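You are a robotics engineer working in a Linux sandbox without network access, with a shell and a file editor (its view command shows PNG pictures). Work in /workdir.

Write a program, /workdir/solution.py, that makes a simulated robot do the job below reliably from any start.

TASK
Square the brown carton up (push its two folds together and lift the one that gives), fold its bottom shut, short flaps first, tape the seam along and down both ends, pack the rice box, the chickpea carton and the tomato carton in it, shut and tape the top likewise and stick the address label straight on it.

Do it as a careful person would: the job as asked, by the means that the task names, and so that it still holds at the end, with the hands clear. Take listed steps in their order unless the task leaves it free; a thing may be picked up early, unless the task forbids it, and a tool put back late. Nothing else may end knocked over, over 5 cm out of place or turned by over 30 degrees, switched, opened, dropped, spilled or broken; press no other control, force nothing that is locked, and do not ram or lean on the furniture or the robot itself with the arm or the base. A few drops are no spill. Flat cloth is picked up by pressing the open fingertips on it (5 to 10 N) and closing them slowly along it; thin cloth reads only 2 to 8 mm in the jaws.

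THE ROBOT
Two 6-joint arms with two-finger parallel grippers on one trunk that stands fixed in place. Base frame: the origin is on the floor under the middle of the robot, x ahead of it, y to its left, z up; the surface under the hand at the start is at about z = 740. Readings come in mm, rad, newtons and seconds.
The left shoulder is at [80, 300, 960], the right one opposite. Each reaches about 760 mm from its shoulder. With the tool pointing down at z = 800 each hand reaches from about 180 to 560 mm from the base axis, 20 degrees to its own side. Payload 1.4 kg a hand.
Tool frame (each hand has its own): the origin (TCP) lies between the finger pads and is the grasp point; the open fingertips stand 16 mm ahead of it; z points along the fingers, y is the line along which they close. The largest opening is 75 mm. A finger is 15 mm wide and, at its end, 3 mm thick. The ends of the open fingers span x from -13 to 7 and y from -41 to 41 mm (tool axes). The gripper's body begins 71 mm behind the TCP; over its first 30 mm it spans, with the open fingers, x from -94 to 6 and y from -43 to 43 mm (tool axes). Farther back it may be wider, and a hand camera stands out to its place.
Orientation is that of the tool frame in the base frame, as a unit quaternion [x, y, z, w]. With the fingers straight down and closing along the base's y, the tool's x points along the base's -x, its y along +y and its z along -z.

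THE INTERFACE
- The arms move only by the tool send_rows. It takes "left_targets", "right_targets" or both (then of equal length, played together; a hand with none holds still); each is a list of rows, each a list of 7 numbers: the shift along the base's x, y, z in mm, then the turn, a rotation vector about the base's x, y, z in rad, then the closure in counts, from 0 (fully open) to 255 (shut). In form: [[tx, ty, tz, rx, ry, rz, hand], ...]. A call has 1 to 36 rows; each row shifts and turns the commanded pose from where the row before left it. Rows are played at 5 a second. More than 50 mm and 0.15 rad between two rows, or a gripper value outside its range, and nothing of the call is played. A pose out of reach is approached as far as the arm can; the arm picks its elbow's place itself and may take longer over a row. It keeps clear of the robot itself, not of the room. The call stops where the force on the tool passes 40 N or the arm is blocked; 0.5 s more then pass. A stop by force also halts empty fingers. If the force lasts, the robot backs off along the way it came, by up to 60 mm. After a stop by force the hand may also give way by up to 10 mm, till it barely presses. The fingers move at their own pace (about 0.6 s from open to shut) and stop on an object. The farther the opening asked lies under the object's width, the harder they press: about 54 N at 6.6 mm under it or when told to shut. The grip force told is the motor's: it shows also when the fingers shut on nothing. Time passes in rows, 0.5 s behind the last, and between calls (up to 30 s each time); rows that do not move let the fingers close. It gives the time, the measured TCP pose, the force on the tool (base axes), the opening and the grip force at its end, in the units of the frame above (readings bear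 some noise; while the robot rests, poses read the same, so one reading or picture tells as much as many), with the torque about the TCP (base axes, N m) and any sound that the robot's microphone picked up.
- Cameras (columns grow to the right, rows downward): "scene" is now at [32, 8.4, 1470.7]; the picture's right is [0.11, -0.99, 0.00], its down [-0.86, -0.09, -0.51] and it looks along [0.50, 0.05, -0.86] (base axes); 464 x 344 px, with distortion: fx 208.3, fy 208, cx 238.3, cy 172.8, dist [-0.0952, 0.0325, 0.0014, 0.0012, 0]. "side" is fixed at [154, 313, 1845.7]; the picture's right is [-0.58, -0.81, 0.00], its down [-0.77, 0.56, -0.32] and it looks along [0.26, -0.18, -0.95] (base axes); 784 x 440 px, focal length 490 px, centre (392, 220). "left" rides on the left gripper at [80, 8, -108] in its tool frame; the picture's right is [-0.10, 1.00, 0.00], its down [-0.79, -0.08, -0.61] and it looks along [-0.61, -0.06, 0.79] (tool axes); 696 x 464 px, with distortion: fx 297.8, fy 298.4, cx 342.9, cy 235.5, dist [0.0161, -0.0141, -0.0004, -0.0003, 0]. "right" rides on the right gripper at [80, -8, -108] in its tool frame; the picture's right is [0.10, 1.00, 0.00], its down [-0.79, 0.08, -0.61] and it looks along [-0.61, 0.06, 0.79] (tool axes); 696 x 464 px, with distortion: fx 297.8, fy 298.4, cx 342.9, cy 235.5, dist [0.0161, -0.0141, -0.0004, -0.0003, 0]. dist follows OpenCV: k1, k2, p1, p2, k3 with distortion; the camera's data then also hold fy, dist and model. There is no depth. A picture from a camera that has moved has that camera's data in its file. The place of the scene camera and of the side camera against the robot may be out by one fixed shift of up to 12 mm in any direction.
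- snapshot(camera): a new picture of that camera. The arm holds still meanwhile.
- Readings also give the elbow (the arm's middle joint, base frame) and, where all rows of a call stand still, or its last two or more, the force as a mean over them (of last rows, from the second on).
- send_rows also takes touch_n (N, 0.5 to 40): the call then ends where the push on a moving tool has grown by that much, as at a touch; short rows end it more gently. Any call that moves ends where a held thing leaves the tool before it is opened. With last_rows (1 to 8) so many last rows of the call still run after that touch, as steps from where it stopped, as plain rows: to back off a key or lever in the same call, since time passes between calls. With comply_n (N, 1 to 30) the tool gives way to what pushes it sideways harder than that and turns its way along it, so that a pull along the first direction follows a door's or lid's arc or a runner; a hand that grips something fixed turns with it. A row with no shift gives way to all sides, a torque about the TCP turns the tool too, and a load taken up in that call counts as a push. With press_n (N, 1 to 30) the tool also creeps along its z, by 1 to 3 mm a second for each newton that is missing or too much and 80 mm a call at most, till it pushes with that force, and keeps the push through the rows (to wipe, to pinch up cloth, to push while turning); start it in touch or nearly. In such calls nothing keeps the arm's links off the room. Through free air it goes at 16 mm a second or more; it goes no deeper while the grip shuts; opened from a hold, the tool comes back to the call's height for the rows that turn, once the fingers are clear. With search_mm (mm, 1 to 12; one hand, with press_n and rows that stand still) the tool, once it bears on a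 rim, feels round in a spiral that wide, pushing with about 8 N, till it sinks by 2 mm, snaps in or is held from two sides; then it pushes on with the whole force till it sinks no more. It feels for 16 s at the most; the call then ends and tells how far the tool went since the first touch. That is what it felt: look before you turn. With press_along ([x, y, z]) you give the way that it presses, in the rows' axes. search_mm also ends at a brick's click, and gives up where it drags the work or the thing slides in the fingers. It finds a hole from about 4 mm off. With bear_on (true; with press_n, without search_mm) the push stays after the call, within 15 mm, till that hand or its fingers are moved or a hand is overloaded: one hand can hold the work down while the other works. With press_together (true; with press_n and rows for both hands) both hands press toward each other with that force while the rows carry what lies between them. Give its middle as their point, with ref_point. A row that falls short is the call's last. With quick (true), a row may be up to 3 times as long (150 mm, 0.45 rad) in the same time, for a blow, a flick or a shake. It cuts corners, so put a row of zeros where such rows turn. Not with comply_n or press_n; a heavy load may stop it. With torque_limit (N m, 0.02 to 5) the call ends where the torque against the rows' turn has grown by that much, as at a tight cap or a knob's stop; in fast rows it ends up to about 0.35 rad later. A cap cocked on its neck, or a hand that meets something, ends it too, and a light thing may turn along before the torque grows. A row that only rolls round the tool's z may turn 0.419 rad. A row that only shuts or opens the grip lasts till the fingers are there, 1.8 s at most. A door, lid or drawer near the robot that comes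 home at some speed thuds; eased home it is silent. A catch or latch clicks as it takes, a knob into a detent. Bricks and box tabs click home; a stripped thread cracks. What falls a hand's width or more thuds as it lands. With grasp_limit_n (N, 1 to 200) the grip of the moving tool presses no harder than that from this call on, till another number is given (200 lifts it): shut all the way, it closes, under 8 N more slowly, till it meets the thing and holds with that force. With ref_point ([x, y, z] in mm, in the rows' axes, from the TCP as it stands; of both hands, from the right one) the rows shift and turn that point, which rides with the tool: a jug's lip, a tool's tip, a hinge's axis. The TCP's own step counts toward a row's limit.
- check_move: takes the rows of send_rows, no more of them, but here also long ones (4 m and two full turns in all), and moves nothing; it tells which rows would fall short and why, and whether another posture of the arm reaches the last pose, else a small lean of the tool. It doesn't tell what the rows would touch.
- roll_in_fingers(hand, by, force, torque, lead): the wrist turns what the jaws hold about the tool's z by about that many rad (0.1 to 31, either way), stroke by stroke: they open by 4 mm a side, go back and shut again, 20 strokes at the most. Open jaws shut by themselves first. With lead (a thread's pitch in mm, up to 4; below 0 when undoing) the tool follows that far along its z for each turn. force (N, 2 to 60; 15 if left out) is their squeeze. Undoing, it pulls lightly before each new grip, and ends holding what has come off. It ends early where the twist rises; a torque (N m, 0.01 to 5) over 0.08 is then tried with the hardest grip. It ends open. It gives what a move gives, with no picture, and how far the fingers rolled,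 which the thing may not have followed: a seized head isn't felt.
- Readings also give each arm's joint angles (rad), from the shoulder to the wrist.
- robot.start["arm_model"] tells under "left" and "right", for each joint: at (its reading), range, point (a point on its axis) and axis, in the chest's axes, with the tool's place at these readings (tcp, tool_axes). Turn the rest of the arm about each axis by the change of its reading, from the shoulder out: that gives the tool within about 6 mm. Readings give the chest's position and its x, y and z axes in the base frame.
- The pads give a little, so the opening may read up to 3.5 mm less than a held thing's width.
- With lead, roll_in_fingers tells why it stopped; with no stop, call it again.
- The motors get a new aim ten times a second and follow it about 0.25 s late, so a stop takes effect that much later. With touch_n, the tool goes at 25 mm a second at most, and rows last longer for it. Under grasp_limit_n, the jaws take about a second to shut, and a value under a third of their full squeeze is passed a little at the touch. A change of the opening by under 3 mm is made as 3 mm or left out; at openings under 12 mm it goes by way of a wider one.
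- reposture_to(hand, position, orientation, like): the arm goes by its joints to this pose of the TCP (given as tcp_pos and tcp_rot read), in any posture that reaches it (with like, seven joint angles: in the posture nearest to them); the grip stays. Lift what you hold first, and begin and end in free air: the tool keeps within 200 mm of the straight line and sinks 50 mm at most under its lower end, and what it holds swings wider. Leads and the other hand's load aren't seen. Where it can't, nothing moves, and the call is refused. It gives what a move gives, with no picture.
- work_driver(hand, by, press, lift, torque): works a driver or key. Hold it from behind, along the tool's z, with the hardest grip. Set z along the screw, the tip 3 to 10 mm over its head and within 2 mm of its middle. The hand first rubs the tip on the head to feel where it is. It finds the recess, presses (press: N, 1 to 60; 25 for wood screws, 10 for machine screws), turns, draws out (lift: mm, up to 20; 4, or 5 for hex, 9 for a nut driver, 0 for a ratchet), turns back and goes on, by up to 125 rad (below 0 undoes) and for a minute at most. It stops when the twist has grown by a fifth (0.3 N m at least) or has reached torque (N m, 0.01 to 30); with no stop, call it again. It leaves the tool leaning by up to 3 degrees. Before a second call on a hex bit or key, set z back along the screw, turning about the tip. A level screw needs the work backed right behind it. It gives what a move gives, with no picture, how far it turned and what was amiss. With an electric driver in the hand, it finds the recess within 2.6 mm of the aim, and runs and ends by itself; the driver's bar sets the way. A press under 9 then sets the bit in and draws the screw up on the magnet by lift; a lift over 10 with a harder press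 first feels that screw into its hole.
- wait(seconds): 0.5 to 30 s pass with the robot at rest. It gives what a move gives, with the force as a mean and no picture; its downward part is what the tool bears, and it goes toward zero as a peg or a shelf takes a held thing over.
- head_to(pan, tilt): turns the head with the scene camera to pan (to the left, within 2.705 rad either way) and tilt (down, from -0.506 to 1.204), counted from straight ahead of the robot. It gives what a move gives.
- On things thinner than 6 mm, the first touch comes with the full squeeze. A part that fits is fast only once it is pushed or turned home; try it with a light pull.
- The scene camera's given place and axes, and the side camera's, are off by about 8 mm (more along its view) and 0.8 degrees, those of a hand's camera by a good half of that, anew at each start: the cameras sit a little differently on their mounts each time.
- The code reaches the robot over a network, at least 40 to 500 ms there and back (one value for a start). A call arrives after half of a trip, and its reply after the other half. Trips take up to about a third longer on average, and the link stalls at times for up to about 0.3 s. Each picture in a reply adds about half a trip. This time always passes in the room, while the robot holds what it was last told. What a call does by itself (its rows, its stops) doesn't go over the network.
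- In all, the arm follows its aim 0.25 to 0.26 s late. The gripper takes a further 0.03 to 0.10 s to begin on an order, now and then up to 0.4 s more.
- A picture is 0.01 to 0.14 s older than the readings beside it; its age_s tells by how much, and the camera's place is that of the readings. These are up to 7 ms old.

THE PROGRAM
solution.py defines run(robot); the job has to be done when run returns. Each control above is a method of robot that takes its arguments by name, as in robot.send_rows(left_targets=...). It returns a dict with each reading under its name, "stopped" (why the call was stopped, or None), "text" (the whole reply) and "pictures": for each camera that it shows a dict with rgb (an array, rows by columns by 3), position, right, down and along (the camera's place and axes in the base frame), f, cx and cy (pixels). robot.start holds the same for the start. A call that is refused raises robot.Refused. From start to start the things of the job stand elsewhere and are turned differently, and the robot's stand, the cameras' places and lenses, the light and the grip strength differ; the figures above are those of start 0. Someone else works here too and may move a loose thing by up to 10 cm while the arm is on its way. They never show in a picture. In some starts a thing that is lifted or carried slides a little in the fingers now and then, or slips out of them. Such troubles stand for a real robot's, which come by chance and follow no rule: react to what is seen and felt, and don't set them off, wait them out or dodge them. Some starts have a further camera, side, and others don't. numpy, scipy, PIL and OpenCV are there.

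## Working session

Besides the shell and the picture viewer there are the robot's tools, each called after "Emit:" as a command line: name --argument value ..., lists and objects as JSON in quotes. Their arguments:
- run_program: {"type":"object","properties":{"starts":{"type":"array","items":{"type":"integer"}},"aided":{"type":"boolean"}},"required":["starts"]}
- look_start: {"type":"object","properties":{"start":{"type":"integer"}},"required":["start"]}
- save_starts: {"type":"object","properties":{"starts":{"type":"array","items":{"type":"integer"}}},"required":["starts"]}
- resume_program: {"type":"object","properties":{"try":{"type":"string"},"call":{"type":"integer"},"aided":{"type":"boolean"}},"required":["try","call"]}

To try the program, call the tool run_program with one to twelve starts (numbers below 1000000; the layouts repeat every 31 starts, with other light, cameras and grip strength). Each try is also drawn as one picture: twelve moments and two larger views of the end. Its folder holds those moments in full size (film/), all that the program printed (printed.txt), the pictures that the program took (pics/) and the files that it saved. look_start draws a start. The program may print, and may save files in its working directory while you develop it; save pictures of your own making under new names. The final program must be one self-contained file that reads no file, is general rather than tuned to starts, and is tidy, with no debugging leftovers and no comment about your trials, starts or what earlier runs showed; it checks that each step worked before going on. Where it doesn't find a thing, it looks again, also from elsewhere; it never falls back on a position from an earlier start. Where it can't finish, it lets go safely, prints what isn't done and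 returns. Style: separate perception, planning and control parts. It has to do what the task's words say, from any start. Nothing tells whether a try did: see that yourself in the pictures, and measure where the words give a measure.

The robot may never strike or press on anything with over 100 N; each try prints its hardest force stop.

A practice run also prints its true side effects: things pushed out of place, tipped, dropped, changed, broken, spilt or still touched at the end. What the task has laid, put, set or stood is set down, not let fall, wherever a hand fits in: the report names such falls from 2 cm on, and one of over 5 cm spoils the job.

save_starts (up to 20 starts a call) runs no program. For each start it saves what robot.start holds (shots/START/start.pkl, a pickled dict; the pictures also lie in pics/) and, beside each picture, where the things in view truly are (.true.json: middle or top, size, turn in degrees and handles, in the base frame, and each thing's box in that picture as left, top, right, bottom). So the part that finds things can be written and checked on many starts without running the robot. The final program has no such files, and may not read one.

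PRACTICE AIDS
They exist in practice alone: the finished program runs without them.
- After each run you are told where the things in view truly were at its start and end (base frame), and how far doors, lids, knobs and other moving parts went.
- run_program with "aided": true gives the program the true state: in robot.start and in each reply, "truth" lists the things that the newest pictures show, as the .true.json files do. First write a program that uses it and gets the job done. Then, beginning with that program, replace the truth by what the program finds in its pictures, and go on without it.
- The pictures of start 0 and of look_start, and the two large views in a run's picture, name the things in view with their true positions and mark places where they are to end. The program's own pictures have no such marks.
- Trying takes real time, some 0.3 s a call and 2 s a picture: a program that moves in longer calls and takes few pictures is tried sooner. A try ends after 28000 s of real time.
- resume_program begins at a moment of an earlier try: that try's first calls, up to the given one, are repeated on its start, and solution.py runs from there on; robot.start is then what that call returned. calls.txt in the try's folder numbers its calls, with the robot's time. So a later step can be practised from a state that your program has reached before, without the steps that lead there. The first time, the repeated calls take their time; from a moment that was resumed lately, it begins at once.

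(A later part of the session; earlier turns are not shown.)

```bash
cd /workdir && cat src/00_base.py src/12_things.py
```

```text
import contextlib
import copy
import itertools

import cv2
import numpy as np
from scipy.sparse.csgraph import dijkstra
from scipy.spatial.transform import Rotation as Rot

HANDS = ("left", "right")
SIDE = {"left": 1.0, "right": -1.0}
EX, EY, EZ = np.eye(3)
TABLE = 740.0
TIP = np.array([1.0, 0.0, 16.0])  # the fingertips in the tool frame


class Failure(Exception):
    """A step that could not be finished."""


class Dropped(Failure):
    """What a hand held has left it."""


def vec(*a):
    return np.array(a, float)


def unit(v):
    v = np.asarray(v, float)
    return v / np.linalg.norm(v)


def turn(axis, deg):
    """Rotation matrix about an axis."""
    return Rot.from_rotvec(unit(axis) * np.radians(deg)).as_matrix()


def frame(z, y):
    """Tool orientation with the fingers along z, closing as nearly as can be along y."""
    z = unit(z)
    y = unit(np.asarray(y, float) - z * np.dot(y, z))
    return np.column_stack([np.cross(y, z), y, z])


def frame_zx(z, x):
    """Tool orientation with the fingers along z and the camera's side towards x."""
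    return frame(z, np.cross(z, x))


def rotvec(R):
    return Rot.from_matrix(R).as_rotvec()


def pose_of(x):
    """A pose from a shift in mm and a rotation vector in degrees."""
    return np.asarray(x[:3], float), Rot.from_rotvec(np.radians(x[3:6])).as_matrix()


def wrap(deg, period=360.0):
    return (deg + period / 2) % period - period / 2


class ArmModel:
    """Closed-form kinematics of one arm, elbow up."""
    RANGE = np.array([[-2.583, 2.583], [-1.536, 2.059], [0.035, 3.054],
                      [-1.536, 1.536], [0.035, 3.107], [-2.059, 2.059]])
    UPPER, FORE, BEND = 264.0, float(np.hypot(245.0, 60.0)), float(np.arctan2(60.0, 245.0))
    SPRING = np.array([330.0, 330.0, 330.0, 13.5, 13.3, 9.5])  # N m per rad

    def __init__(self, hand):
        self.base = vec(60.0, 300.0 * SIDE[hand], 960.0)

    def solve(self, p, R):
        """Joint angles, and the least distance to a joint's end (rad; below 0: out of reach)."""
        x, z = R[:, 0], R[:, 2]
        wrist = p - 166.3 * z - 44.0 * x
        d = wrist - self.base
        q1 = np.arctan2(d[1], d[0])
        r, t = vec(np.cos(q1), np.sin(q1), 0), vec(-np.sin(q1), np.cos(q1), 0)
        pitch = np.arctan2(z @ r, z[2]) % (2 * np.pi)
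        a = np.sin(pitch) * r + np.cos(pitch) * EZ
        q5 = np.pi / 2 + np.arcsin(np.clip(z @ t, -1, 1))
        x0 = np.cos(pitch) * r - np.sin(pitch) * EZ
        q6 = np.arctan2(-x0 @ R[:, 1], x0 @ x)
        j4 = wrist - 74.0 * a
        shoulder = self.base + 20.0 * r
        e = j4 - shoulder
        dist = np.linalg.norm(e)
        c = (dist ** 2 - self.UPPER ** 2 - self.FORE ** 2) / (2 * self.UPPER * self.FORE)
        bend = np.arccos(np.clip(c, -1, 1))
        q2 = np.arctan2(e @ r, e[2]) - np.arctan2(self.FORE * np.sin(bend), self.UPPER + self.FORE * np.cos(bend))
        q3 = bend + self.BEND
        q = vec(q1, q2, q3, pitch - q2 - q3, q5, q6)
        margin = min(np.min(q - self.RANGE[:, 0]), np.min(self.RANGE[:, 1] - q),
                     (self.UPPER + self.FORE - 3 - dist) / 100.0)
        return q, margin

    def margin(self, p, R):
        return self.solve(p, R)[1]

    def links(self, q):
        """Tool position and orientation, elbow, fourth joint and wrist at joint angles (any leading shape)."""
        q = np.moveaxis(np.asarray(q, float), -1, 0)[..., None]
        r, t = np.cos(q[0]) * EX + np.sin(q[0]) * EY, np.cos(q[0]) * EY - np.sin(q[0]) * EX
        along = lambda angle: np.sin(angle) * r + np.cos(angle) * EZ
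        elbow = self.base + 20 * r + self.UPPER * along(q[1])
        j4 = elbow + self.FORE * along(q[1] + q[2] - self.BEND)
        a, b = along(q[1] + q[2] + q[3]), along(q[1] + q[2] + q[3] + np.pi / 2)
        wrist = j4 + 74 * a
        z, c = np.sin(q[4]) * a - np.cos(q[4]) * t, np.cos(q[4]) * a + np.sin(q[4]) * t
        x, y = np.cos(q[5]) * b + np.sin(q[5]) * c, np.cos(q[5]) * c - np.sin(q[5]) * b
        return wrist + 166.3 * z + 44 * x, np.stack([x, y, z], -1), elbow, j4, wrist

    def place(self, q):
        """The tool pose at these joint angles."""
        return self.links(q)[:2]

    def joints(self, pose):
        return np.clip(self.solve(*pose[:2])[0], self.RANGE[:, 0], self.RANGE[:, 1])

    def pushing(self, p, R, loads):
        """The pose to command so that the soft arm, at (p, R), exerts forces at points of the tool frame."""
        if not loads:
            return p, R
        q = self.solve(p, R)[0]
        ps, Rs = self.place(q + np.vstack([np.zeros(6), np.eye(6) * 1e-5]))
        torque = np.zeros(6)
        for force, local in loads:
            points = ps + Rs @ np.asarray(local, float)
            torque += (points[1:] - points[0]) @ force / 1e-2
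        p1, R1 = self.place(q + torque / self.SPRING)
        return p + p1 - ps[0], R1 @ Rs[0].T @ R


# ---------------------------------------------------------------- planning: the things of the job

RICE, CHICKPEA, TOMATO, GUN, FEEDER = "rice box", "chickpea carton", "tomato carton", "tape gun", "label feeder"
ITEMS = {RICE: (135, 56, 40), CHICKPEA: (125, 56, 42), TOMATO: (95, 54, 38)}
HAND_FOR = {RICE: "left", CHICKPEA: "left", TOMATO: "right", GUN: "right"}

# The gun's frame, as it lies: x to its nose, z up, the origin in the middle of its outline.
GUN_PARTS = [Box((-89, -17, 0), (128, 26, 36)), Box((36, 7.5, 0), (104, 104, 58)), Box((112, -30, 0), (82, 62, 58))]
GUN_HEIGHT, GUN_WEIGHT, GUN_MASS_CENTRE = 29.0, 4.4, vec(20, 0, 0)
ROLLER, ROLLER_RADIUS = vec(141.5, -50.5, 0), 12.0

# The feeder in the frame of the label that lies on it: y away from the label's free end.
LABEL = (76.0, 114.0)
FEEDER_HEIGHT = 75.0
FEEDER_PARTS = [Box((0, 26, -37.5), (120, 118, 75)), Box((0, 0, 0), LABEL + (3,))]


class Carton:
    """The carton's measures and where it is. Its frame: x along the seams, y from its top to its bottom."""
    LENGTH, WIDTH, BOARD, FLAP = 240.0, 170.0, 3.5, 85.0
    SHORT_HINGE, LONG_HINGE, END = 47.0, 50.5, 123.5

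    SPREAD, CREASED, FOLDED = -38.0, 92.0, 50.0  # the angles to which flaps spring back

    def __init__(self, xy, psi, tip=0.0, flat=False, shut=0, short=0.0, long=(0.0, 0.0), skew=0.0):
        """psi: heading of its x. tip: 0 on its side, 90 bottom up, 270 upright. shut: how many of its ends are taped.
        short, long: how far the upper flaps are folded in, of the long ones the near one first.
        skew: how far the end walls lean to the right while it lies on its side."""
        self.psi, self.tip, self.flat, self.shut, self.short, self.long = psi, tip, flat, shut, short, long
        self.may_lean = tip == 0 and not flat
        self.skew = skew * self.may_lean
        self.folded = min(long) > 0
        self.left = turn(EZ, psi)[:, 0]
        self.ahead = np.cross(self.left, EZ)
        self.axes = turn(EZ, psi) @ turn(EX, tip)
        flaps = [self.BOARD / 2 if shut > k else 60.0 if self.folded and shut == k else self.FLAP for k in (0, 1)]
        bottom, top = self.LONG_HINGE + vec(*flaps)
        if flat:
            self.local = Box((-self.WIDTH / 2, 0, 0), (self.LENGTH + self.WIDTH, bottom + top, 14))
        else:
            self.local = Box((0, (bottom - top) / 2, 0),
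                             (self.LENGTH + 2 * self.BOARD, bottom + top, self.WIDTH + 2 * self.BOARD))
        self.centre = vec(xy[0], xy[1], TABLE - np.min(self.local.corners() @ self.axes[2]))
        self.pose = self.centre, self.axes
        self.box = self.local.moved(self.pose)
        self.rim = self.centre[2] + self.LONG_HINGE + self.BOARD / 2  # the upper face when it stands shut

    def but(self, **changes):
        return Carton(**{**dict(xy=self.centre, psi=self.psi, tip=self.tip, flat=self.flat, shut=self.shut,
                                short=self.short, long=self.long, skew=self.skew), **changes})

    def taped(self):
        return self.but(shut=1 if self.tip == 90 else 2, short=0.0, long=(0.0, 0.0))

    def untaped(self):
        return self.but(shut=0 if self.tip == 90 else 1, short=self.CREASED, long=(self.FOLDED,) * 2)

    def distance(self, other):
        """How far a corner lies at most from that of the carton in another place."""
        return np.linalg.norm(self.box.corners() - other.box.corners(), axis=1).max()

    def point(self, left, ahead, height):
        """A point by its offsets from the carton's middle and its height in the base frame."""
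        return self.centre * vec(1, 1, 0) + self.left * left + self.ahead * ahead + EZ * height

    def offsets(self, point):
        """How far a point lies to the left of the middle of the upper face, ahead of it and over it."""
        d = point - self.point(0, 0, self.rim)
        return vec(d @ self.left, d @ self.ahead, d[2])

    def parts(self):
        overhang = Box(self.box.centre - self.left * self.overhang(self.WIDTH), 2 * self.box.half, self.box.axes)
        return [self.box] + [overhang] * self.may_lean + [self.short_flap(side, self.short) for side in (1, -1) if self.short < 0]

    def overhang(self, height):
        return max(height * np.sin(np.radians(self.skew)), 0.0)

    def solids(self):
        """The corners of its convex parts."""
        if self.flat:
            return [Box(self.point(-self.WIDTH / 2, 0, TABLE + 4), (2 * self.local.half[0] + 3, 2 * self.local.half[1], 8), self.psi).corners()]
        if (self.tip, self.shut) in ((90, 0), (270, 1)):
            flaps = [self.short_flap(side, self.short) for side in (1, -1)] + list(map(self.long_flap, (-1, 1), self.long))
            return [part.corners() for part in [self.body()] + flaps]
        corners = self.box.corners()
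        return [corners + (corners[:, 2:] - TABLE) * (turn(self.ahead, self.skew) @ EZ - EZ)]

    def body(self):
        """All of the standing carton that is below its upper flaps."""
        height = self.rim - TABLE
        return Box(self.point(0, 0, TABLE + height / 2), 2 * self.local.half * vec(1, 0, 0) + vec(0, self.WIDTH + 7, height), self.psi)

    def inside(self):
        return Box(self.point(0, 0, TABLE + 30), (self.LENGTH, self.WIDTH, 50), self.psi)

    def on_long_flap(self, away, angle, along, out):
        """A point of the upper far (away = 1) or near (away = -1) long flap when that is folded in by the angle."""
        up = EZ * np.cos(np.radians(angle)) - self.ahead * away * np.sin(np.radians(angle))
        return self.point(along, away * self.WIDTH / 2, self.rim - self.BOARD / 2) + up * out

    def on_short_flap(self, side, angle, across, out):
        """A point of the upper left (side = 1) or right (side = -1) short flap when that is folded in by the angle."""
        up = EZ * np.cos(np.radians(angle)) - self.left * side * np.sin(np.radians(angle))
        return self.point(side * self.LENGTH / 2, across, self.rim - 1.5 * self.BOARD) + up * out

    def short_flap(self, side, angle):
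        return Box(self.on_short_flap(side, angle, 0, self.FLAP / 2), (self.BOARD, self.WIDTH, self.FLAP),
                   turn(self.ahead, side * angle) @ turn(EZ, self.psi))

    def shell(self):
        """The walls and the flaps of the open carton."""
        height = 2 * self.LONG_HINGE
        return [part for k in (1, -1) for part in (
            Box(self.point(0, k * (self.WIDTH + self.BOARD) / 2, self.centre[2] + self.FLAP / 2),
                (self.LENGTH, self.BOARD, height + self.FLAP), self.psi),
            Box(self.point(k * (self.LENGTH + self.BOARD) / 2, 0, self.centre[2]), (self.BOARD, self.WIDTH, height), self.psi),
            self.short_flap(k, self.short))]

    def long_flap(self, away, angle):
        return Box(self.on_long_flap(away, angle, 0, self.FLAP / 2), (self.LENGTH, self.BOARD, self.FLAP),
                   turn(self.left, -away * angle) @ turn(EZ, self.psi))


class Room:
    """Where everything is believed to be."""
    FIXED = [Box((800, 0, TABLE - 100), (1200, 2400, 200)), Box((0, 0, 850), (320, 830, 84)),
             Box((0, 0, 1200), (70, 70, 700)), Box((60, 300, 930), (110, 110, 130)), Box((60, -300, 930), (110, 110, 130))]

    def __init__(self):
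        self.poses = {}
        self.sizes = dict(ITEMS)  # length, width and height as each item lies
        self.carton = None
        self.edge = 250.0  # the table's front

    def imagined(self, carton, *without):
        """The room as it would be with that carton and without the named things."""
        room = copy.copy(self)
        room.carton, room.poses = carton, {name: pose for name, pose in self.poses.items() if name not in without}
        return room

    @property
    def carton_in_way(self):
        return self.carton is not None and not self.carton.flat

    def parts(self, name):
        return {GUN: GUN_PARTS, FEEDER: FEEDER_PARTS}.get(name) or [Box((0, 0, 0), self.sizes[name])]

    def boxes(self, *without):
        """The obstacles but for the named ones."""
        found = [part.moved(pose) for name, pose in self.poses.items() if name not in without for part in self.parts(name)]
        if "carton" not in without:
            found += self.carton.parts() if self.carton else [Box((600, 0, TABLE), (800, 1600, 160))]
        back = Box((self.edge + 600, -50, TABLE + 200), (400, 560, 400))
        return found + [back] + self.FIXED[("table" in without):]

    def lay_on_side(self, name):
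        length, width, height = self.sizes[name]
        self.sizes[name], self.poses[name] = (length, height, width), raised(self.poses[name], (width - height) / 2)

    def spheres(self, name, pose):
        return np.vstack([part.moved(pose).spheres() for part in self.parts(name)])
```

```bash
cd /workdir && cat src/15_plans.py
```

```text
# ---------------------------------------------------------------- planning: grasps, places and paths

def fitness(hand, poses, opening, boxes, held=NOTHING):
    """1 for poses well within reach and clear of the boxes, 0 or less for those that are not."""
    margin = reach(hand, poses) / 0.2
    if margin <= 0:
        return margin
    return min(1.0, margin, clearance(spheres_at(hand, poses, opening, held), boxes) / 25)


class Plan:
    """fit: the lowest score among the choices made; the plan can be played if that is above zero.
    A plan for the carton has paths for both hands, which begin in free air with the fingers at its opening."""
    fit, opening = 1.0, 0.0

    def choose(self, candidates, score):
        top, choice = max(((score(c), c) for c in candidates), key=lambda pair: pair[0])
        self.fit = min(self.fit, top)
        return choice

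    def checked(self):
        print('    plan', type(self).__name__, round(self.fit, 2))  # DEV
        if self.fit <= 0:
            raise Failure("no way found for " + type(self).__name__.lower())
        return self


def fittest(plans, enough=0.7):
    """The first plan that fits well, or else the best."""
    tried = []
    for plan in plans:
        if plan.fit >= enough:
            return plan
        tried.append(plan)
    return max(tried, key=lambda plan: plan.fit)


def between(start, goal, k):
    """The carton on its way from one rest to another."""
    return start.but(xy=start.centre + (goal.centre - start.centre) * k, psi=start.psi + (goal.psi - start.psi) * k,
                     tip=start.tip + (goal.tip - start.tip) * k)


def leaning(hand, point, lean):
    """A tool orientation that points down, leaning away from the arm's shoulder."""
    return turn(EZ, heading(point - ARM[hand].base)) @ turn(EY, -lean) @ frame(-EZ, EY)


def along_seam(hand, carton, tilt, lean):
    """A tool that comes from its own end of the carton, tilted from upright, with the camera outward."""
    outward = carton.left * SIDE[hand]
    return turn(carton.left, -lean) @ frame_zx(-EZ - outward * np.tan(np.radians(tilt)), outward)


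def pressed(pose, force):
    """A waypoint at which the fingertips push down."""
    return pose[0], pose[1], [(-EZ * force, TIP)]


# ---- things in one hand

def grasp_from_above(point, lean, yaw=0):
    """A tool pose in a lying thing's frame that closes across the thing's y; with no yaw the camera is towards -x."""
    return np.array(point, float), turn(EZ, yaw) @ turn(EY, -lean) @ frame(-EZ, EY)


TAPING_GRASP = grasp_from_above((-45, -17, -5), 0, 180)


def grasps_of(room, name):
    if name == GUN:
        return [grasp_from_above((-80, -17, -3), lean) for lean in (10, 20, 30)]
    return [grasp_from_above((0, 0, room.sizes[name][2] / 2 - 8), lean, yaw) for lean in (5, 15, 25, 35) for yaw in (0, 180)]


def grasp_fitness(room, name, pose, grasp):
    tool = compose(pose, grasp)
    others = room.boxes(name, "table") if room.carton_in_way else room.boxes(name, "table", "carton")
    return fitness(HAND_FOR[name], [tool, raised(tool, 60)], 75, others)


class Taking(Plan):
    def __init__(self, room, name, grasp):
        self.grasp, self.fit = grasp, grasp_fitness(room, name, room.poses[name], grasp)


class Moving(Plan):
    """A grasp that serves both where a thing is and where it is to go."""

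    def __init__(self, room, name, place):
        self.place = place
        self.grasp = self.choose(grasps_of(room, name), lambda g: min(
            grasp_fitness(room, name, pose, g) for pose in (room.poses[name], place)))


def working_grasps(room, name):
    """The grasps by which a thing can do its part."""
    if name == GUN:
        return [TAPING_GRASP]
    upright = room.imagined(Carton((450, 0), 90, tip=270, shut=1, short=Carton.SPREAD))
    return [option[1] for option in Packing.options(upright, name) if option[0] > 0.65]


def parking(room, name, keep_clear, for_now=False):
    """The move to the nearest place that is clear of some spheres and where a working grasp is easy, or for now any."""
    now, hand, working = room.poses[name], HAND_FOR[name], working_grasps(room, name)
    others = room.boxes(name, "table")
    taking = max(grasp_fitness(room, name, now, grasp) for grasp in grasps_of(room, name))
    places = [(vec(x, SIDE[hand] * y, now[0][2]), turn(EZ, yaw)) for x in range(280, 660, 20) for y in range(240, 740, 20)
              for yaw in range(-180, 180, 15)]
    places.sort(key=lambda p: np.linalg.norm(p[0] - now[0]) + 30 * np.linalg.norm(p[1] - now[1]))
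    for least, wanted in [(0.7, working), (0.3, working)] + [(0.3, grasps_of(room, name))] * for_now:
        for place in places:
            parts = [part.moved(place) for part in room.parts(name)]
            if parts[len(parts) // 2].corners()[:, 0].min() < room.edge + 10:
                continue
            grasps = [g for g in wanted if reach(hand, [compose(place, g)]) > 0.2 * least]
            if not grasps or clearance(keep_clear, parts) < 25 or clearance(room.spheres(name, place), others) < 35:
                continue
            if any(grasp_fitness(room, name, place, g) > least for g in grasps):
                plan = Moving(room, name, place)
                if plan.fit > min(least, taking) / 2:
                    return plan
    raise Failure("no free place for the " + name)


# ---- opening the carton

class Dragging(Plan):
    """Two fingertips pressed on the flat carton slide it over the table; it stays behind them a little."""
    LAG = 12.0

    def __init__(self, room, goal):
        way = [between(room.carton, goal, k) for k in np.linspace(0, 1 + self.LAG / room.carton.distance(goal), 6)]
        boxes, self.paths = room.boxes("table", "carton"), {}
        for hand, spots in (("left", (70, 95, 40)), ("right", (-240, -265, -200))):
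            def path(choice):
                points = [c.point(choice[0], -choice[1], TABLE + 12) for c in way]
                poses = [tool_at(leaning(hand, p, choice[2]), p) for p in points]
                return [raised(poses[0], 50)] + poses + [raised(poses[-1], 60)]

            self.paths[hand] = path(self.choose(itertools.product(spots, (0, 20, 35), (5, 12, 20)),
                                                lambda c: fitness(hand, path(c), 0, boxes) - c[2] / 200))


class Squaring(Plan):
    """Fingertip paths that raise the flat carton: the left tip at the fold that stays down, the right at the other."""
    OUTSIDE, BEYOND = 25.0, 139.0

    def __init__(self, room):
        self.carton = room.carton
        boxes = room.boxes("table", "carton")

        def score(hand, **choice):
            vars(self).update(choice)
            return fitness(hand, self.sweep(hand), 0, boxes)

        self.lean = self.choose((15, 20, 8), lambda c: score("left", lean=c))
        self.swing = self.choose(range(0, 60, 5), lambda c: score("right", swing=c))
        self.paths = {hand: self.sweep(hand) for hand in HANDS}

    def tool(self, hand, tilt):
        c = self.carton
        R = turn(c.ahead, -SIDE[hand] * tilt)
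        R = R @ turn(c.left, -self.lean) if hand == "left" else turn(EZ, -self.swing) @ R
        return R @ frame(-EZ, c.left)

    def spoke(self, angle):
        """The direction of the end walls when the carton is open by that angle."""
        return EZ * np.sin(np.radians(angle)) - self.carton.left * np.cos(np.radians(angle))

    def fold(self, hand, angle):
        c = self.carton
        low = c.point(c.LENGTH / 2, 0, TABLE)
        return low if hand == "left" else low - c.left * c.LENGTH + self.spoke(angle) * c.WIDTH + EZ * c.BOARD

    def at(self, hand, angle):
        tilts = (36, 36, 45, 45) if hand == "left" else (45, 55, 55, 45)
        return tool_at(self.tool(hand, np.interp(angle, (0, 30, 90, 120), tilts)), self.fold(hand, angle))

    def outside(self, hand):
        """Where a fingertip comes down to the table."""
        point = self.fold(hand, 0) + self.carton.left * SIDE[hand] * self.OUTSIDE
        return tool_at(self.at(hand, 0)[1], vec(point[0], point[1], TABLE))

    def squeezing(self, hand, drift, angle, force):
        """A waypoint at which the fingertips push the folds together. drift: where the fold was felt, less where it was seen."""
        line = unit(self.fold("left", angle) - self.fold("right", angle))
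        p, R = self.at(hand, angle)
        if hand == "left":
            return p + drift, R, [(-line * vec(1, 1, 0) * force - EZ * (2 + 0.15 * force), TIP)]
        return p + drift - EZ * min(angle, 6), R, [(line * force, TIP)]

    def span(self, angle):
        return np.linalg.norm(self.fold("left", angle) - self.fold("right", angle))

    def bending(self, drift, angle, force, back=0.0):
        """A waypoint at which the right fingertips alone bend the walls past square, so that they stay square."""
        p, R = self.at("right", angle)
        return p + drift + self.spoke(angle) * back, R, [(-(self.spoke(angle) + EZ) / 2 * force, TIP)]

    def sweep(self, hand):
        return [raised(self.outside(hand), 60), self.outside(hand)] + \
               [self.at(hand, a) for a in (0, 30, 60, 90) + (() if hand == "left" else (self.BEYOND,))]


# ---- the carton between both hands

class Clamping(Plan):
    """A way of holding the carton between both hands by its end walls, and the poses of the line between them."""
    OUTSIDE, LIFT, overhang = 26.0, 14.0, 0.0

    @property
    def paths(self):
        return {hand: [self.at(hand, self.ends[0], gap) for gap in (self.OUTSIDE + 12 + self.overhang * (hand == "right"), 8)]
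                for hand in HANDS}

    def at(self, hand, pose, outside=0.0):
        return compose(pose, tool_at(self.tools[hand], EX * SIDE[hand] * (Carton.END + outside)))

    def sweep(self, hand):
        gaps = self.OUTSIDE + self.overhang * (hand == "right"), self.OUTSIDE
        return [self.at(hand, pose) for pose in self.way[::3]] + [self.at(hand, *end) for end in zip(self.ends, gaps)]

    def spheres(self):
        return np.vstack([spheres_at(hand, self.sweep(hand), self.opening).reshape(-1, 4) for hand in HANDS])

    def follow(self, start, goal, spot, steps):
        """The way of a spot of the carton's frame."""
        cartons = [between(start, goal, k) for k in np.linspace(0, 1, steps)]
        poses = [(c.centre + c.axes @ spot, turn(EZ, c.psi) @ turn(EX, c.tip - start.tip)) for c in cartons]
        self.ends, self.way = (poses[0], poses[-1]), [raised(pose, self.LIFT) for pose in poses]

    def tumble(self, start, goal, spot, steps):
        """The way of a spot from which the carton swings a quarter turn; it comes down rolling over its lowest edge."""
        corners = start.local.corners() * vec(0, 1, 1)
        edge = corners[np.argmin(corners @ between(start, goal, 0.5).axes[2])]
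        first, last = (c.centre + c.axes @ edge for c in (start, goal))
        shares, poses = np.linspace(0, 1, steps), []
        for k in shares:
            c = between(start, goal, k)
            poses.append((first + (last - first) * min(1, 2 * k) + c.axes @ (spot - edge),
                          turn(EZ, c.psi) @ turn(EX, min(110 * k, 75))))
        self.ends = poses[0], poses[-1]
        self.way = [raised(pose, np.interp(k, (0, 0.35, 0.6, 1), (14, 24, 6, 4))) for k, pose in zip(shares, poses)]


class Standing(Clamping):
    """Open fingers keep the carton square while they stand it bottom up."""
    opening, force, SPLAY = 60.0, 10.0, 14.0

    def __init__(self, room, goal):
        start, boxes, self.tools = room.carton, room.boxes("carton"), {}
        self.goal, self.overhang = goal, start.overhang(150)

        def score(choice):
            back = turn(EX, choice[0]) @ EZ
            self.follow(start, goal, EZ * choice[1], 19)
            for h in HANDS:
                self.tools[h] = frame_zx(-SIDE[h] * EX + back * np.tan(np.radians(self.SPLAY)), -back)
            return min(fitness(h, self.sweep(h), self.opening, boxes) for h in HANDS) - choice[1] / 400

        score(self.choose(itertools.product(range(85, 125, 5), (0, 20, 40)), score))


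class Carrying(Clamping):
    """Closed fingertips carry the braced carton. They hold it where it hangs the way it is to be set down."""
    SPOTS = {(90, 180): (-8, -62), (180, 270): (-36, 0), (90, 90): (10, 0), (180, 180): (-13, -30), (270, 270): (-10, 0)}

    def __init__(self, room, goal):
        start, boxes, self.tools = room.carton, room.boxes("carton"), {}
        self.goal, self.force = goal, 10.0 if start.tip == 270 and (start.folded or start.shut == 2) else 6.0
        spot = vec(0, *self.SPOTS[start.tip, goal.tip])
        if start.tip == goal.tip:
            self.follow(start, goal, spot, 10)
        else:
            self.tumble(start, goal, spot, 22)
        for hand in HANDS:
            def score(lean):
                self.tools[hand] = turn(EX, -lean) @ frame(-EZ - EX * SIDE[hand] * np.tan(np.radians(50)), EX)
                return fitness(hand, self.sweep(hand), 0, boxes) - abs(lean - 30) / 1000

            score(self.choose(range(0, 110, 10), score))


class Workplace(Plan):
    """A place where the flat carton can be squared and stood up, and the spheres that have to be free for that."""
    PLACES = [((x, y), psi) for y, psi in ((0, 90), (25, 95), (55, 100), (-20, 90)) for x in (472, 455, 440, 420, 400, 380)]
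    ZONE = Box((480, -70, TABLE + 22), (300, 540, 44)).spheres()  # stays free for the squared carton

    def __init__(self, room, xy, psi):
        side = Carton(xy, psi, skew=18)
        self.flat = side.but(xy=side.centre - side.left * Squaring.OUTSIDE, flat=True)
        self.standing = side.but(xy=(min(xy[0], max(435, room.edge + 92)), xy[1]), tip=90)
        room = room.imagined(room.carton, GUN, *ITEMS)
        plans = Squaring(room.imagined(self.flat)), Standing(room.imagined(side), self.standing)
        lane = np.vstack([between(room.carton, self.flat, k).box.spheres() for k in (0, 0.5, 1)])
        feeder = [part.moved(room.poses[FEEDER]) for part in FEEDER_PARTS]
        self.fit = min(plans[0].fit, plans[1].fit, Creasing(room.imagined(self.standing), (-22, 90, 174)).fit,
                       clearance(lane, feeder) / 15 + 0.5, (xy[0] - room.edge - 70) / 20)
        sweeps = [spheres_at(hand, plans[0].sweep(hand), 0).reshape(-1, 4) for hand in HANDS] + [plans[1].spheres()]
        self.keep_clear = np.vstack([self.ZONE, lane, np.vstack(sweeps) + vec(0, 0, 0, 10)])


class Turning(Plan):
    """Where the carton stands bottom up, lies on its side and stands upright when it is turned over in two quarters."""
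    PLACES = [(x, y) for y in (0, -30, -60, -90) for x in (500, 480, 460, 440, 520, 540)]

    def __init__(self, room, xy):
        x, y = xy
        self.first = room.carton.but(xy=(max(x - 45, room.edge + 80), y), psi=90, tip=90)
        self.side = self.first.but(xy=xy, tip=180)
        self.upright = self.first.but(xy=(x - 50, y), tip=270)
        self.fit = (x - room.edge - 140) / 20
        for start, goal in ((self.first, self.side), (self.side.but(xy=(x + 15, y)), self.upright), (room.carton, self.first)):
            if self.fit > 0:
                self.fit = min(self.fit, Carrying(room.imagined(start), goal).fit)


# ---- flaps

def short_flap_path(hand, carton, angles, across=0.0):
    """A closed fingertip takes a short flap through these angles."""
    return [tool_at(along_seam(hand, carton, np.interp(angle, (40, 100, 145, 175), (60, 40, 22, 4)), 10 - across / 5),
                    carton.on_short_flap(SIDE[hand], angle, across, 60)) for angle in angles]


class Creasing(Plan):
    """Closed fingertips fold both short flaps in, from the first angle to the last."""

    def __init__(self, room, angles, right_across=0.0):
        self.paths = {"left": short_flap_path("left", room.carton, angles),
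                      "right": short_flap_path("right", room.carton, angles, right_across)}
        self.fit = min(fitness(hand, self.paths[hand], 0, room.boxes("carton")) for hand in HANDS)


class Spreading(Plan):
    """Closed fingertips bend both short flaps outward."""

    def __init__(self, room):
        c, self.carton, self.paths = room.carton, room.carton, {}
        for hand in HANDS:
            R = turn(c.ahead, -SIDE[hand] * 12) @ turn(c.left, -18) @ frame(-EZ, c.left)
            poses = [tool_at(R, c.on_short_flap(SIDE[hand], angle, 0, 62)) for angle in np.linspace(30, -80, 8)]
            self.paths[hand] = [raised(poses[0], 55)] + poses
        self.fit = min(fitness(hand, self.paths[hand], 0, room.boxes("carton")) for hand in HANDS)


class Folding(Plan):
    """The right fingertips draw the far long flap shut and the left ones push the near one, one after the other.
    A flap is stiffer than the carton's hold on the table, so the other hand has to steady the carton meanwhile."""
    ANGLES, FORCE = (0, 18, 36, 54, 72, 90), 4.5
    OUT = {"left": (66, 70, 72, 71, 66, 61), "right": (59, 61, 63, 63, 61, 59)}  # from the hinge to the fingertips

    def __init__(self, room, along, holding=None):
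        """holding: where the right hand holds a short flap down while the left one begins."""
        self.room, self.carton, self.along = room, room.carton, along
        self.holding = holding and spheres_at("right", [holding], 0)
        self.why = {}  # DEV

        def together(pair):
            fit = min(pair[0][0], pair[1][0])
            return fit if fit <= 0 else min(fit, gap_between(pair[0][2][[1, 5, 7], None], pair[1][2][[1, 5, 7]]).min() / 50)

        pair = self.choose(itertools.product(*(self.options(hand) for hand in HANDS)), together)
        self.paths = {hand: option[1][:2] for hand, option in zip(HANDS, pair)}
        self.arcs = {hand: [pose + ([(self.push(hand, a), TIP)],) for a, pose in zip(self.ANGLES, option[1][2:])]
                     for hand, option in zip(HANDS, pair)}

    def push(self, hand, angle):
        return (self.carton.ahead * SIDE[hand] * np.cos(np.radians(angle)) - EZ * np.sin(np.radians(angle))) * self.FORCE

    def backstop(self):
        """Waypoints at which the left fingertips on the near wall take up the pull of the right ones."""
        pose = tool_at(self.arcs["left"][0][1], self.carton.point(self.along, -Carton.WIDTH / 2 - 10, self.carton.rim - 12))
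        return [pose + ([(-self.push("right", a) * vec(0.7, 0.7, 0), TIP)],) for a in self.ANGLES]

    def against(self, hand, pose, force):
        """Waypoints at which the other hand's fingertips, bearing down at a pose, take up the push of this one."""
        return [pose + ([(-self.push(hand, a) * vec(1, 1, 0) - EZ * force, TIP)],) for a in self.ANGLES]

    def options(self, hand):
        choices = itertools.product((-20, 0, 20, 40, 55), (35, 45, 55, 65), (-90, -45, 0, 45, 90))
        return sorted((self.option(hand, *choice) for choice in choices), key=lambda option: -option[0])[:12]

    def option(self, hand, swing, lean, roll):
        """Score, poses and spheres of a path: two poses that lead in, the flap's angles and a way off."""
        c, away = self.room.carton, -SIDE[hand]
        points = [c.on_long_flap(away, a, self.along, out) for a, out in zip(self.ANGLES, self.OUT[hand])]
        R = turn(EZ, away * swing) @ leaning(hand, points[0], lean) @ turn(EZ, roll)
        lead = [c.ahead * 40 + EZ * 45, c.ahead * 40] if away > 0 else [-c.ahead * 40, -c.ahead * 22]
        poses = [tool_at(R, p) for p in [points[0] + d for d in lead] + points + [points[-1] + EZ * 75]]
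        margin = reach(hand, poses) / 0.35
        if margin <= 0:
            return margin, poses, None
        s = spheres_at(hand, poses, 0)
        gaps = [clearance(s[:2], [c.long_flap(away, 0)]) * 2, clearance(s, self.room.boxes("carton")),
                clearance(s[:, 2 * len(FINGER):], [c.body()]), clearance(s[2], [c.long_flap(away, 25)]) * 2 + 12]
        if hand == ("right" if self.holding is None else "left"):
            gaps.append(clearance(s[2:-1], [c.long_flap(-away, 0)]) + 8)
        if hand == "left" and self.holding is not None:
            gaps.append(gap_between(s[:5], self.holding).min() / 2)
        self.why[hand, swing, lean, roll] = np.append(margin, np.array(gaps) / 25).round(2)  # DEV
        return min(1.0, margin, min(gaps) / 25), poses, s


# ---- packing

class Packing(Plan):
    """An item's way over a spread short flap and down to its place near the right end, where the left flap misses it."""
    PLACES = {RICE: (1, 0), CHICKPEA: (-1, 0), TOMATO: (0, 42)}  # the side of the carton, and the height of what lies below
    ALONG, ACROSS, TILT = -33.0, 42.0, 13.0

    def __init__(self, room, name):
        _, self.grasp, *self.choice = self.choose(
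            self.options(room, name), lambda o: min(o[0], grasp_fitness(room, name, room.poses[name], o[1])))

    @classmethod
    def options(cls, room, name):
        """For each grasp: its score in the carton, the grasp, the same with the item's ends not told apart, and a pitch."""
        for lean, back in itertools.product((8, 14, 20, 26), (-15, 0, 12)):
            grasp = grasp_from_above((-back, 0, room.sizes[name][2] / 2 - 6), lean)
            fit, pitch = max((cls.inside(room, name, grasp, pitch) - pitch / 1000, pitch) for pitch in (0, 10, 20, 30))
            yield from ((fit, turned(grasp, yaw), grasp, pitch) for yaw in (0, 180))

    @classmethod
    def way(cls, room, name, grasp, pitch):
        """The tool's poses; near a wall the item tilts so that the hand stays clear."""
        c, side, (away, floor) = room.carton, SIDE[HAND_FOR[name]], cls.PLACES[name]
        poses, over = [], 180 - floor
        for along, across, height, nose in ((side * 190, 0, over, pitch), (side * 50, 0, over - 15, pitch),
                                            (cls.ALONG, 0.5, 70, pitch / 2), (cls.ALONG, 1, 45, 0), (cls.ALONG, 1, 0, 0)):
            R = turn(c.left, -cls.TILT * across * away) @ turn(EZ, heading(-side * c.left)) @ turn(EY, -nose)
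            low = np.min(room.parts(name)[0].corners() @ R[2])
            poses.append(compose((c.point(along, across * away * cls.ACROSS, TABLE + 2 * c.BOARD + floor + height - low), R), grasp))
        return poses

    @classmethod
    def inside(cls, room, name, grasp, pitch):
        hand, way = HAND_FOR[name], cls.way(room, name, grasp, pitch)
        spheres, shell = spheres_at(hand, way, 56), room.carton.shell()
        gaps = clearance(spheres[:3], shell), clearance(spheres[3:], shell[1:3] + shell[4:])
        return min(1.0, reach(hand, way) / 0.25, min(gaps) / 15)


def turned(pose, yaw):
    return compose((np.zeros(3), turn(EZ, yaw)), pose)


# ---- tape and label

class Taping(Plan):
    """The gun's roller goes up the right wall, along the seam and down the left wall; the left hand steadies the carton."""
    WALL, TAIL, FIRST_NOSE = Carton.END + ROLLER_RADIUS, 60.0, -18.0
    PLACES = [((462, -112), 95.5), ((480, -100), 98), ((490, -90), 100)]
    ROLLER_IN_TOOL = compose(inverse(TAPING_GRASP), (ROLLER, np.eye(3)))[0]

    def __init__(self, room):
        self.room, self.carton = room, room.carton
        self.offset = vec(-4, 0, 10)  # where the readings put the roller less where it is: along, across, up
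        self.gun = room.spheres(GUN, inverse(TAPING_GRASP))
        self.beside = (-self.WALL - 75, TABLE + ROLLER_RADIUS - self.carton.rim, self.FIRST_NOSE)
        self.level, self.hold = self.beyond_gun()
        self.stops = [(-40, 0), (-40, 58), (15, 58), (62, (58 + self.level) / 2), (Carton.END - 14, self.level)]  # along, nose
        first = [self.at(-self.WALL - 20, height, self.FIRST_NOSE) for height in (-self.TAIL, 25)]
        top = [self.at(along, ROLLER_RADIUS, nose) for along, nose in self.stops]
        self.fit = min(self.fit, fitness("right", first + top, 24, room.boxes("carton", GUN), self.gun),
                       reach("right", [self.at(*self.beside)]) / 0.2,
                       reach("left", [self.on_seam(80, 56), self.on_seam(0, 40)]) / 0.2)

    def at(self, along, height, nose, press=(0, 0)):
        """A waypoint by the roller's place, the nose's angle from straight down, and the push to the left and down."""
        c = self.carton
        u = -EZ * np.cos(np.radians(nose)) - c.left * np.sin(np.radians(nose))
        R = np.column_stack([u, np.cross(-c.ahead, u), -c.ahead])
        gun = tool_at(R, c.point(*(vec(along, 0, c.rim + height) + self.offset)), ROLLER)
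        return compose(gun, TAPING_GRASP) + ([(c.left * press[0] - EZ * press[1], self.ROLLER_IN_TOOL)],)

    def roller(self, tool):
        """Where the roller is at a pose of the tool: along, across, up."""
        return self.carton.offsets(tool[0] + tool[1] @ self.ROLLER_IN_TOOL) - self.offset

    def on_seam(self, height, tilt):
        """The open left fingers, one on each long flap."""
        c = self.carton
        return tool_at(along_seam("left", c, tilt, 0), c.point(50, 0, c.rim + height))

    def beyond_gun(self):
        """The nose's angle at the last corner, and the left fingertips on the far flap with the arm passing over the gun."""
        c, guns = self.carton, {}
        for level in (100, 94, 88, 82, 76):
            last = [self.at(Carton.END - 10, 25, level), self.at(self.WALL + 10, -10, level - 4),
                    self.at(self.WALL + 10, -self.TAIL, level - 16)]
            guns[level] = (spheres_at("right", last, 24, self.gun),
                           fitness("right", last, 24, self.room.boxes("carton", GUN), self.gun))

        def pose(along, swing, lean, roll):
            point = c.point(along, 55, c.rim)
            return tool_at(turn(EZ, swing) @ leaning("left", point, lean) @ turn(EZ, roll), point)

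        def score(choice):
            (gun, fit), hold = guns[choice[0]], pose(*choice[1:])
            fit = min(fit, reach("left", [hold, raised(hold, 35)]) / 0.25)
            if fit <= 0:
                return fit
            s = spheres_at("left", [hold], 0)[0]
            return min(fit, clearance(s[2 * len(FINGER):], [c.body()]) / 20, (gap_between(s, gun).min() - 10) / 45)

        choice = self.choose(itertools.product(guns, (-40, -10, 20), (-20, 0), (25, 32, 39, 46), (45, 90)), score)
        self.choice = choice  # DEV
        return choice[0], pose(*choice[1:])


class Labelling(Plan):
    """The left hand pinches the label's free end and lays it on the near half of the top; the right one presses it down."""
    ACROSS, PITCH, DEPTH = -36.0, 30.0, 15.0

    def __init__(self, room):
        c = self.carton = room.carton
        self.place = c.point(0, self.ACROSS, c.rim), turn(EZ, heading(-c.ahead))

        def score(choice):
            self.pitch, self.roll = choice
            taking = [self.taking(room.poses[FEEDER], *at) for at in ((0, 0), (0, 70), (60, 30))]
            return min(fitness("left", taking, 30, room.boxes(FEEDER)),
                       fitness("left", [self.laying(5), self.laying(90)], 0, room.boxes("carton"))) - self.pitch / 300

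        score(self.choose(itertools.product((10, 20, 30, 40), (1, -1)), score))

    def pinch(self, pitch):
        """The left tool in the label's frame."""
        return tool_at(turn(EX, -pitch) @ frame(EY, EZ * self.roll), EY * (self.DEPTH - LABEL[1] / 2))

    def taking(self, label, back=0.0, height=0.0):
        p, R = compose(label, self.pinch(self.pitch))
        return p - label[1][:, 1] * back + EZ * height, R

    def laying(self, height, back=0.0):
        p, R = compose(self.place, self.pinch(self.PITCH))
        return p + EZ * height + self.carton.left * back, R

    def pressing(self, along, across):
        c = self.carton
        return tool_at(along_seam("right", c, 30, 10), c.point(along, self.ACROSS + across, c.rim))


REST = {h: (vec(230, SIDE[h] * 520, 990), turn(EZ, SIDE[h] * 50) @ frame(vec(0.3, 0, -1), EY)) for h in HANDS}
```

```bash
cd /workdir && sed -n 1,300p src/30_job.py
```

```text
# ---------------------------------------------------------------- control: the steps of the job

class Job:
    """Each step looks first at what is there, so that it can be tried again."""

    def __init__(self, robot):
        self.room = Room()
        self.hands = Hands(robot, self.room)
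        self.eyes = Eyes(self.hands, self.room)
        self.holding = {}  # hand: the thing's name, the grasp and where the thing was taken
        self.packing = {}  # the grasp and the pitch of each item that has been on its way into the carton
        self.gun_home = self.workplace = self.turning = None

    def steps(self):
        return [("find the things", self.survey),
                ("make room", self.make_room),
                ("square the carton", self.square),
                ("stand it bottom up", self.stand),
                ("fold the short bottom flaps", self.fold_short),
                ("fold the long bottom flaps", self.fold_long),
                ("tape the bottom", self.tape),
                ("turn the carton over", self.turn_over),
                ("spread the short top flaps", self.spread),
                *[("pack the " + name, lambda name=name: self.pack(name)) for name in ITEMS],
                ("shut the top", self.shut_top),
                ("tape the top", self.tape),
                ("stick the label on", self.label)]

    def persist(self, step, tries=3):
        for left in reversed(range(tries)):
            try:
                return step()
            except (Failure, self.hands.robot.Refused) as failure:
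                print('!!!', repr(failure))  # DEV
                if not left:
                    raise
                self.let_go()

    def let_go(self):
        """Puts back what the hands hold, takes them away, and looks for what fell from them."""
        H = self.hands
        for hand in HANDS:
            p, R = H.pose(hand)
            if np.linalg.norm(p - REST[hand][0]) > 30:
                H.go(hand, (p - R[:, 2] * 20 + EZ * 35, R), speed=80)
                H.settle(hand)
        for hand in HANDS:
            if len(H.held[hand]):
                with contextlib.suppress(Dropped):
                    self.put(hand, self.holding[hand][2])
        self.rest(*HANDS)
        while self.holding:
            name, _, self.room.poses[name] = self.holding.popitem()[1]
            with contextlib.suppress(Failure):
                self.eyes.find(name)

    def rest(self, *hands):
        for hand in hands:
            if np.linalg.norm(self.hands.pose(hand)[0] - REST[hand][0]) > 30:
                self.hands.settle(hand)
                self.hands.move(hand, REST[hand])

    def survey(self):
        for hand in HANDS:
            if hand not in self.eyes.mounts:
                self.eyes.check_hand(hand)
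        self.rest(*HANDS)
        self.eyes.survey()

    # ---- things in one hand

    def reach_for(self, name, planner):
        """Brings the hand over a thing, looking twice on the way. Gives the plan and the tool's pose for the grasp."""
        H, hand = self.hands, HAND_FOR[name]
        H.set_opening(hand, 60 if name == GUN else 75)
        for _ in range(3):
            plan = planner().checked()
            H.move(hand, raised(compose(self.room.poses[name], plan.grasp), 75))
            seen = self.eyes.close_up(hand, name)
            if seen is not None:
                H.go(hand, raised(compose(seen, plan.grasp), 48), speed=120, rest=1)
                H.settle(hand)
                seen = self.eyes.close_up(hand, name)
            if seen is not None:
                return plan, compose(seen, plan.grasp)
            self.rest(hand)
            self.eyes.find(name)
        raise Failure("the %s is not under the hand" % name)

    def pick(self, name, planner):
        """Takes a thing by the grasp of a plan, which is made anew if the thing is not where it was. Gives the plan."""
        H, room, hand = self.hands, self.room, HAND_FOR[name]
        plan, tool = self.reach_for(name, planner)
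        reached = H.go(hand, raised(tool, 35), tool, speed=80, rest=1)
        width = H.grip(hand, 0, rest=4, grasp_limit_n=200 if name == GUN else 20) if reached else 0
        if name in ITEMS and abs(width + 1 - room.sizes[name][2]) < 5:
            room.lay_on_side(name)
        elif abs(width + 1 - 2 * room.parts(name)[0].half[1]) < 7:
            if name == GUN and self.gun_home is None:
                self.gun_home = room.poses[GUN]
            self.holding[hand] = name, plan.grasp, room.poses.pop(name)
            p, R = inverse(plan.grasp)
            H.load(hand, room.spheres(name, (p, R)), [(EZ * GUN_WEIGHT, p + R @ GUN_MASS_CENTRE) if name == GUN else (EZ * 2.5, p)])
            H.go(hand, raised(tool, 70), speed=120)
            return plan
        H.grip(hand, 75)
        H.go(hand, raised(tool, 75))
        raise Failure("the %s is not in the fingers as it should be" % name)

    def set_down(self, hand, tool, opening):
        """Lowers what the hand holds till it rests, and opens."""
        H = self.hands
        H.go(hand, raised(tool, 12), speed=120, rest=1)
        H.settle(hand)
        H.go(hand, raised(tool, -22), touch_n=4)
        print('   rests', H.pose(hand)[0][2] - tool[0][2])  # DEV
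        H.load(hand)
        H.set_opening(hand, opening)
        H.go(hand, H.pose(hand), rest=3)
        del self.holding[hand]

    def put(self, hand, place):
        H, (name, grasp, _) = self.hands, self.holding[hand]
        tool = compose(place, grasp)
        H.move(hand, raised(tool, 65))
        self.set_down(hand, tool, 60 if name == GUN else 75)
        self.room.poses[name] = place
        H.go(hand, raised(tool, 75), speed=150)
        H.settle(hand)

    def relocate(self, name, planner):
        self.put(HAND_FOR[name], self.pick(name, planner).place)
        self.rest(HAND_FOR[name])
        self.eyes.find(name)

    def clear_away(self, name, keep_clear):
        room = self.room
        if clearance(keep_clear, [part.moved(room.poses[name]) for part in room.parts(name)]) < 12:
            self.relocate(name, lambda: parking(room, name, keep_clear, for_now=True))

    def make_room(self):
        room = self.room
        self.workplace = fittest((Workplace(room, *place) for place in Workplace.PLACES), 0.5).checked()
        print('   workplace', np.append(self.workplace.flat.centre[:2], self.workplace.flat.psi))  # DEV
        keep_clear = self.workplace.keep_clear
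        self.clear_away(CHICKPEA, keep_clear)
        self.clear_away(RICE, keep_clear)
        try:
            for_gun = parking(room, GUN, keep_clear).place
        except Failure:
            for_gun = parking(room.imagined(room.carton, TOMATO), GUN, keep_clear, for_now=True).place
        self.clear_away(TOMATO, np.vstack([keep_clear, room.spheres(GUN, for_gun) + vec(0, 0, 0, 20)]))
        self.clear_away(GUN, keep_clear)

    def ready(self, name):
        """Looks for a thing and, if it cannot be taken there as it is needed, lays it where it can."""
        room = self.room
        self.eyes.find(name)
        if max(grasp_fitness(room, name, room.poses[name], grasp) for grasp in working_grasps(room, name)) < 0.15:
            self.relocate(name, lambda: parking(room, name, Workplace.ZONE))

    def return_gun(self):
        room = self.room
        if self.gun_home is None:
            return
        for shift in range(0, 200, 20):
            place = room.carton.but(xy=room.carton.centre + EY * shift, psi=90 if shift else room.carton.psi)
            if clearance(room.spheres(GUN, self.gun_home), place.parts()) > 35:
                break
        self.bring(place)
        self.rest(*HANDS)
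        self.eyes.find(GUN)
        self.relocate(GUN, lambda: Moving(room, GUN, self.gun_home))
        if np.linalg.norm(room.poses[GUN][0] - self.gun_home[0]) > 30:
            raise Failure("the tape gun is not back in its place")

    # ---- the carton

    def confirm(self, *states):
        """Finds the carton, with the arms out of the way if need be; it has to be in the first of these states."""
        if self.eyes.find_carton(*states) != 0:
            self.rest(*HANDS)
            found = self.eyes.find_carton(*states)
            if found != 0:
                raise Failure("the carton is not to be seen" if found is None else "the carton has not followed")

    def approach(self, planner):
        """Takes the hands to where a plan for the carton begins; plans anew if the carton is not where it was."""
        H = self.hands
        for tried in range(3):
            plan = planner().checked()
            for hand in HANDS:
                H.set_opening(hand, plan.opening)
                H.move(hand, plan.paths[hand][0])
            if tried == 2 or not self.eyes.carton_moved():
                return plan
            self.rest(*HANDS)
            self.confirm()

    def touch_down(self, hand, pose):
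        """Brings a fingertip down on what lies at that pose; gives how much higher its readings are there."""
        H = self.hands
        H.go(hand, raised(pose, 20), speed=120, rest=1)
        H.settle(hand)
        H.go(hand, raised(pose, -22), touch_n=4)
        return H.pose(hand)[0][2] - pose[0][2]

    def drag(self, goal):
        H = self.hands
        paths = self.approach(lambda: Dragging(self.room, goal)).paths
        level = {h: self.touch_down(h, paths[h][1]) for h in HANDS}
        print('   level', level)  # DEV
        H.play({h: [pressed(raised(pose, level[h]), 6) for pose in paths[h][1:-1]] for h in HANDS}, speed=60, rest=1)
        H.play({h: paths[h][-1:] for h in HANDS}, speed=120)
        H.settle(*HANDS)
        self.confirm(between(self.room.carton, goal, 0.8))

    def square(self):
        H, room = self.hands, self.room
        if not room.carton.flat:
            return
        self.confirm()
        for _ in range(3):
            if room.carton.distance(self.workplace.flat) > 25:
                self.drag(self.workplace.flat)
        plan = self.approach(lambda: Squaring(room))
        left = plan.carton.left
        H.set_opening("right", 4)
        level = self.touch_down("left", plan.outside("left"))
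        H.bear("left", raised(plan.outside("left"), level), 3)
        level = self.touch_down("right", plan.outside("right"))
        H.go("right", raised(plan.outside("right"), level + 2.5))
        H.shift("right", left * (2 * plan.OUTSIDE + 30), touch_n=4)
        drift = {h: H.tip(h) - plan.fold(h, 0) - left * SIDE[h] * 3 for h in HANDS}
        print('   drift', drift, level, 'span', np.linalg.norm(H.tip('left') - H.tip('right')))  # DEV

        def squeeze(*steps, **options):
            H.play({h: [plan.squeezing(h, drift[h], *step) for step in steps] for h in HANDS}, **options)
            print('   span %.1f of %.1f' % (np.linalg.norm(H.tip("left") - H.tip("right")), plan.span(steps[-1][0])))  # DEV
            if steps[-1][0] < 30 and np.linalg.norm(H.tip("left") - H.tip("right")) < plan.span(steps[-1][0]) - 18:
                raise Failure("a fingertip slipped over its fold")

        for steps in (((0, 0), (0, 5)), ((2, 8), (6, 11)), ((12, 15), (18, 19))):
            squeeze(*steps, speed=15, rest=1)
        squeeze((20, 6), (30, 5), (45, 5), speed=70)
        squeeze((60, 4), (75, 4), (90, 4), speed=70)
        H.go("right", plan.bending(drift["right"], 90, 7), speed=30)
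        p, R = H.pose("left")
        H.go("left", (p + EZ * 8, R), (p + left * 40 + EZ * 60, R), speed=120)
        opened = room.carton = plan.carton.but(flat=False, xy=plan.carton.centre + left * (drift["left"] @ left))
        self.rest("left")
        H.go("right", *[plan.bending(drift["right"], *step) for step in ((100, 7), (110, 6), (120, 5), (plan.BEYOND, 4))],
             speed=60, rest=2)
        H.go("right", *[plan.bending(drift["right"], *step) for step in ((120, 4), (110, 4), (100, 3), (97, 0, 15))], speed=60)
        H.shift("right", EZ * 30 - left * 60, speed=100)
        H.settle("right")
        self.confirm(opened, plan.carton)

    def transfer(self, planner):
        """Clamps the carton between the hands and takes it to the plan's goal."""
        H, plan = self.hands, self.approach(planner)
        start, end = plan.ends
        H.play(plan.paths, speed=60)
        H.carry([start] * 8 + [raised(start, 7)] + plan.way + [raised(end, k) for k in (4, 0, -2, -4)], plan.force)
        H.play({h: [plan.at(h, raised(end, -4), 6), plan.at(h, end, plan.OUTSIDE + 12)] for h in HANDS}, speed=40)
        H.settle(*HANDS)
        self.confirm(plan.goal, *[self.room.carton] * (plan.goal.tip != self.room.carton.tip))

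    def bring(self, goal, within=22.0):
        for _ in range(2):
            if self.room.carton.distance(goal) > within:
                self.transfer(lambda: Carrying(self.room, goal))

    def bring_for(self, planner, places, enough):
        """Leaves the carton where it is if a plan fits there, or else brings it to the first place where one does."""
        room = self.room
        cartons = [room.carton] + [room.carton.but(xy=xy, psi=psi) for xy, psi in places if xy[0] > room.edge + 65]
        self.bring(fittest((planner(room.imagined(carton)) for carton in cartons), enough).carton)

    def stand(self):
        room, place = self.room, self.workplace
        if room.carton.tip == 0:
            keep_clear = np.vstack([place.ZONE, Standing(room.imagined(room.carton, GUN, *ITEMS), place.standing).spheres()])
            for name in (*ITEMS, GUN):
                self.clear_away(name, keep_clear)
            self.transfer(lambda: Standing(room, place.standing))

    def turn_over(self):
        room = self.room
        if room.carton.tip == 90:
            self.turning = fittest((Turning(room, xy) for xy in Turning.PLACES), 0.55).checked()
            self.bring(self.turning.first, 30)
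            self.transfer(lambda: Carrying(room, self.turning.side))
        if room.carton.tip == 180:
            self.transfer(lambda: Carrying(room, self.turning.upright))

    # ---- flaps
```

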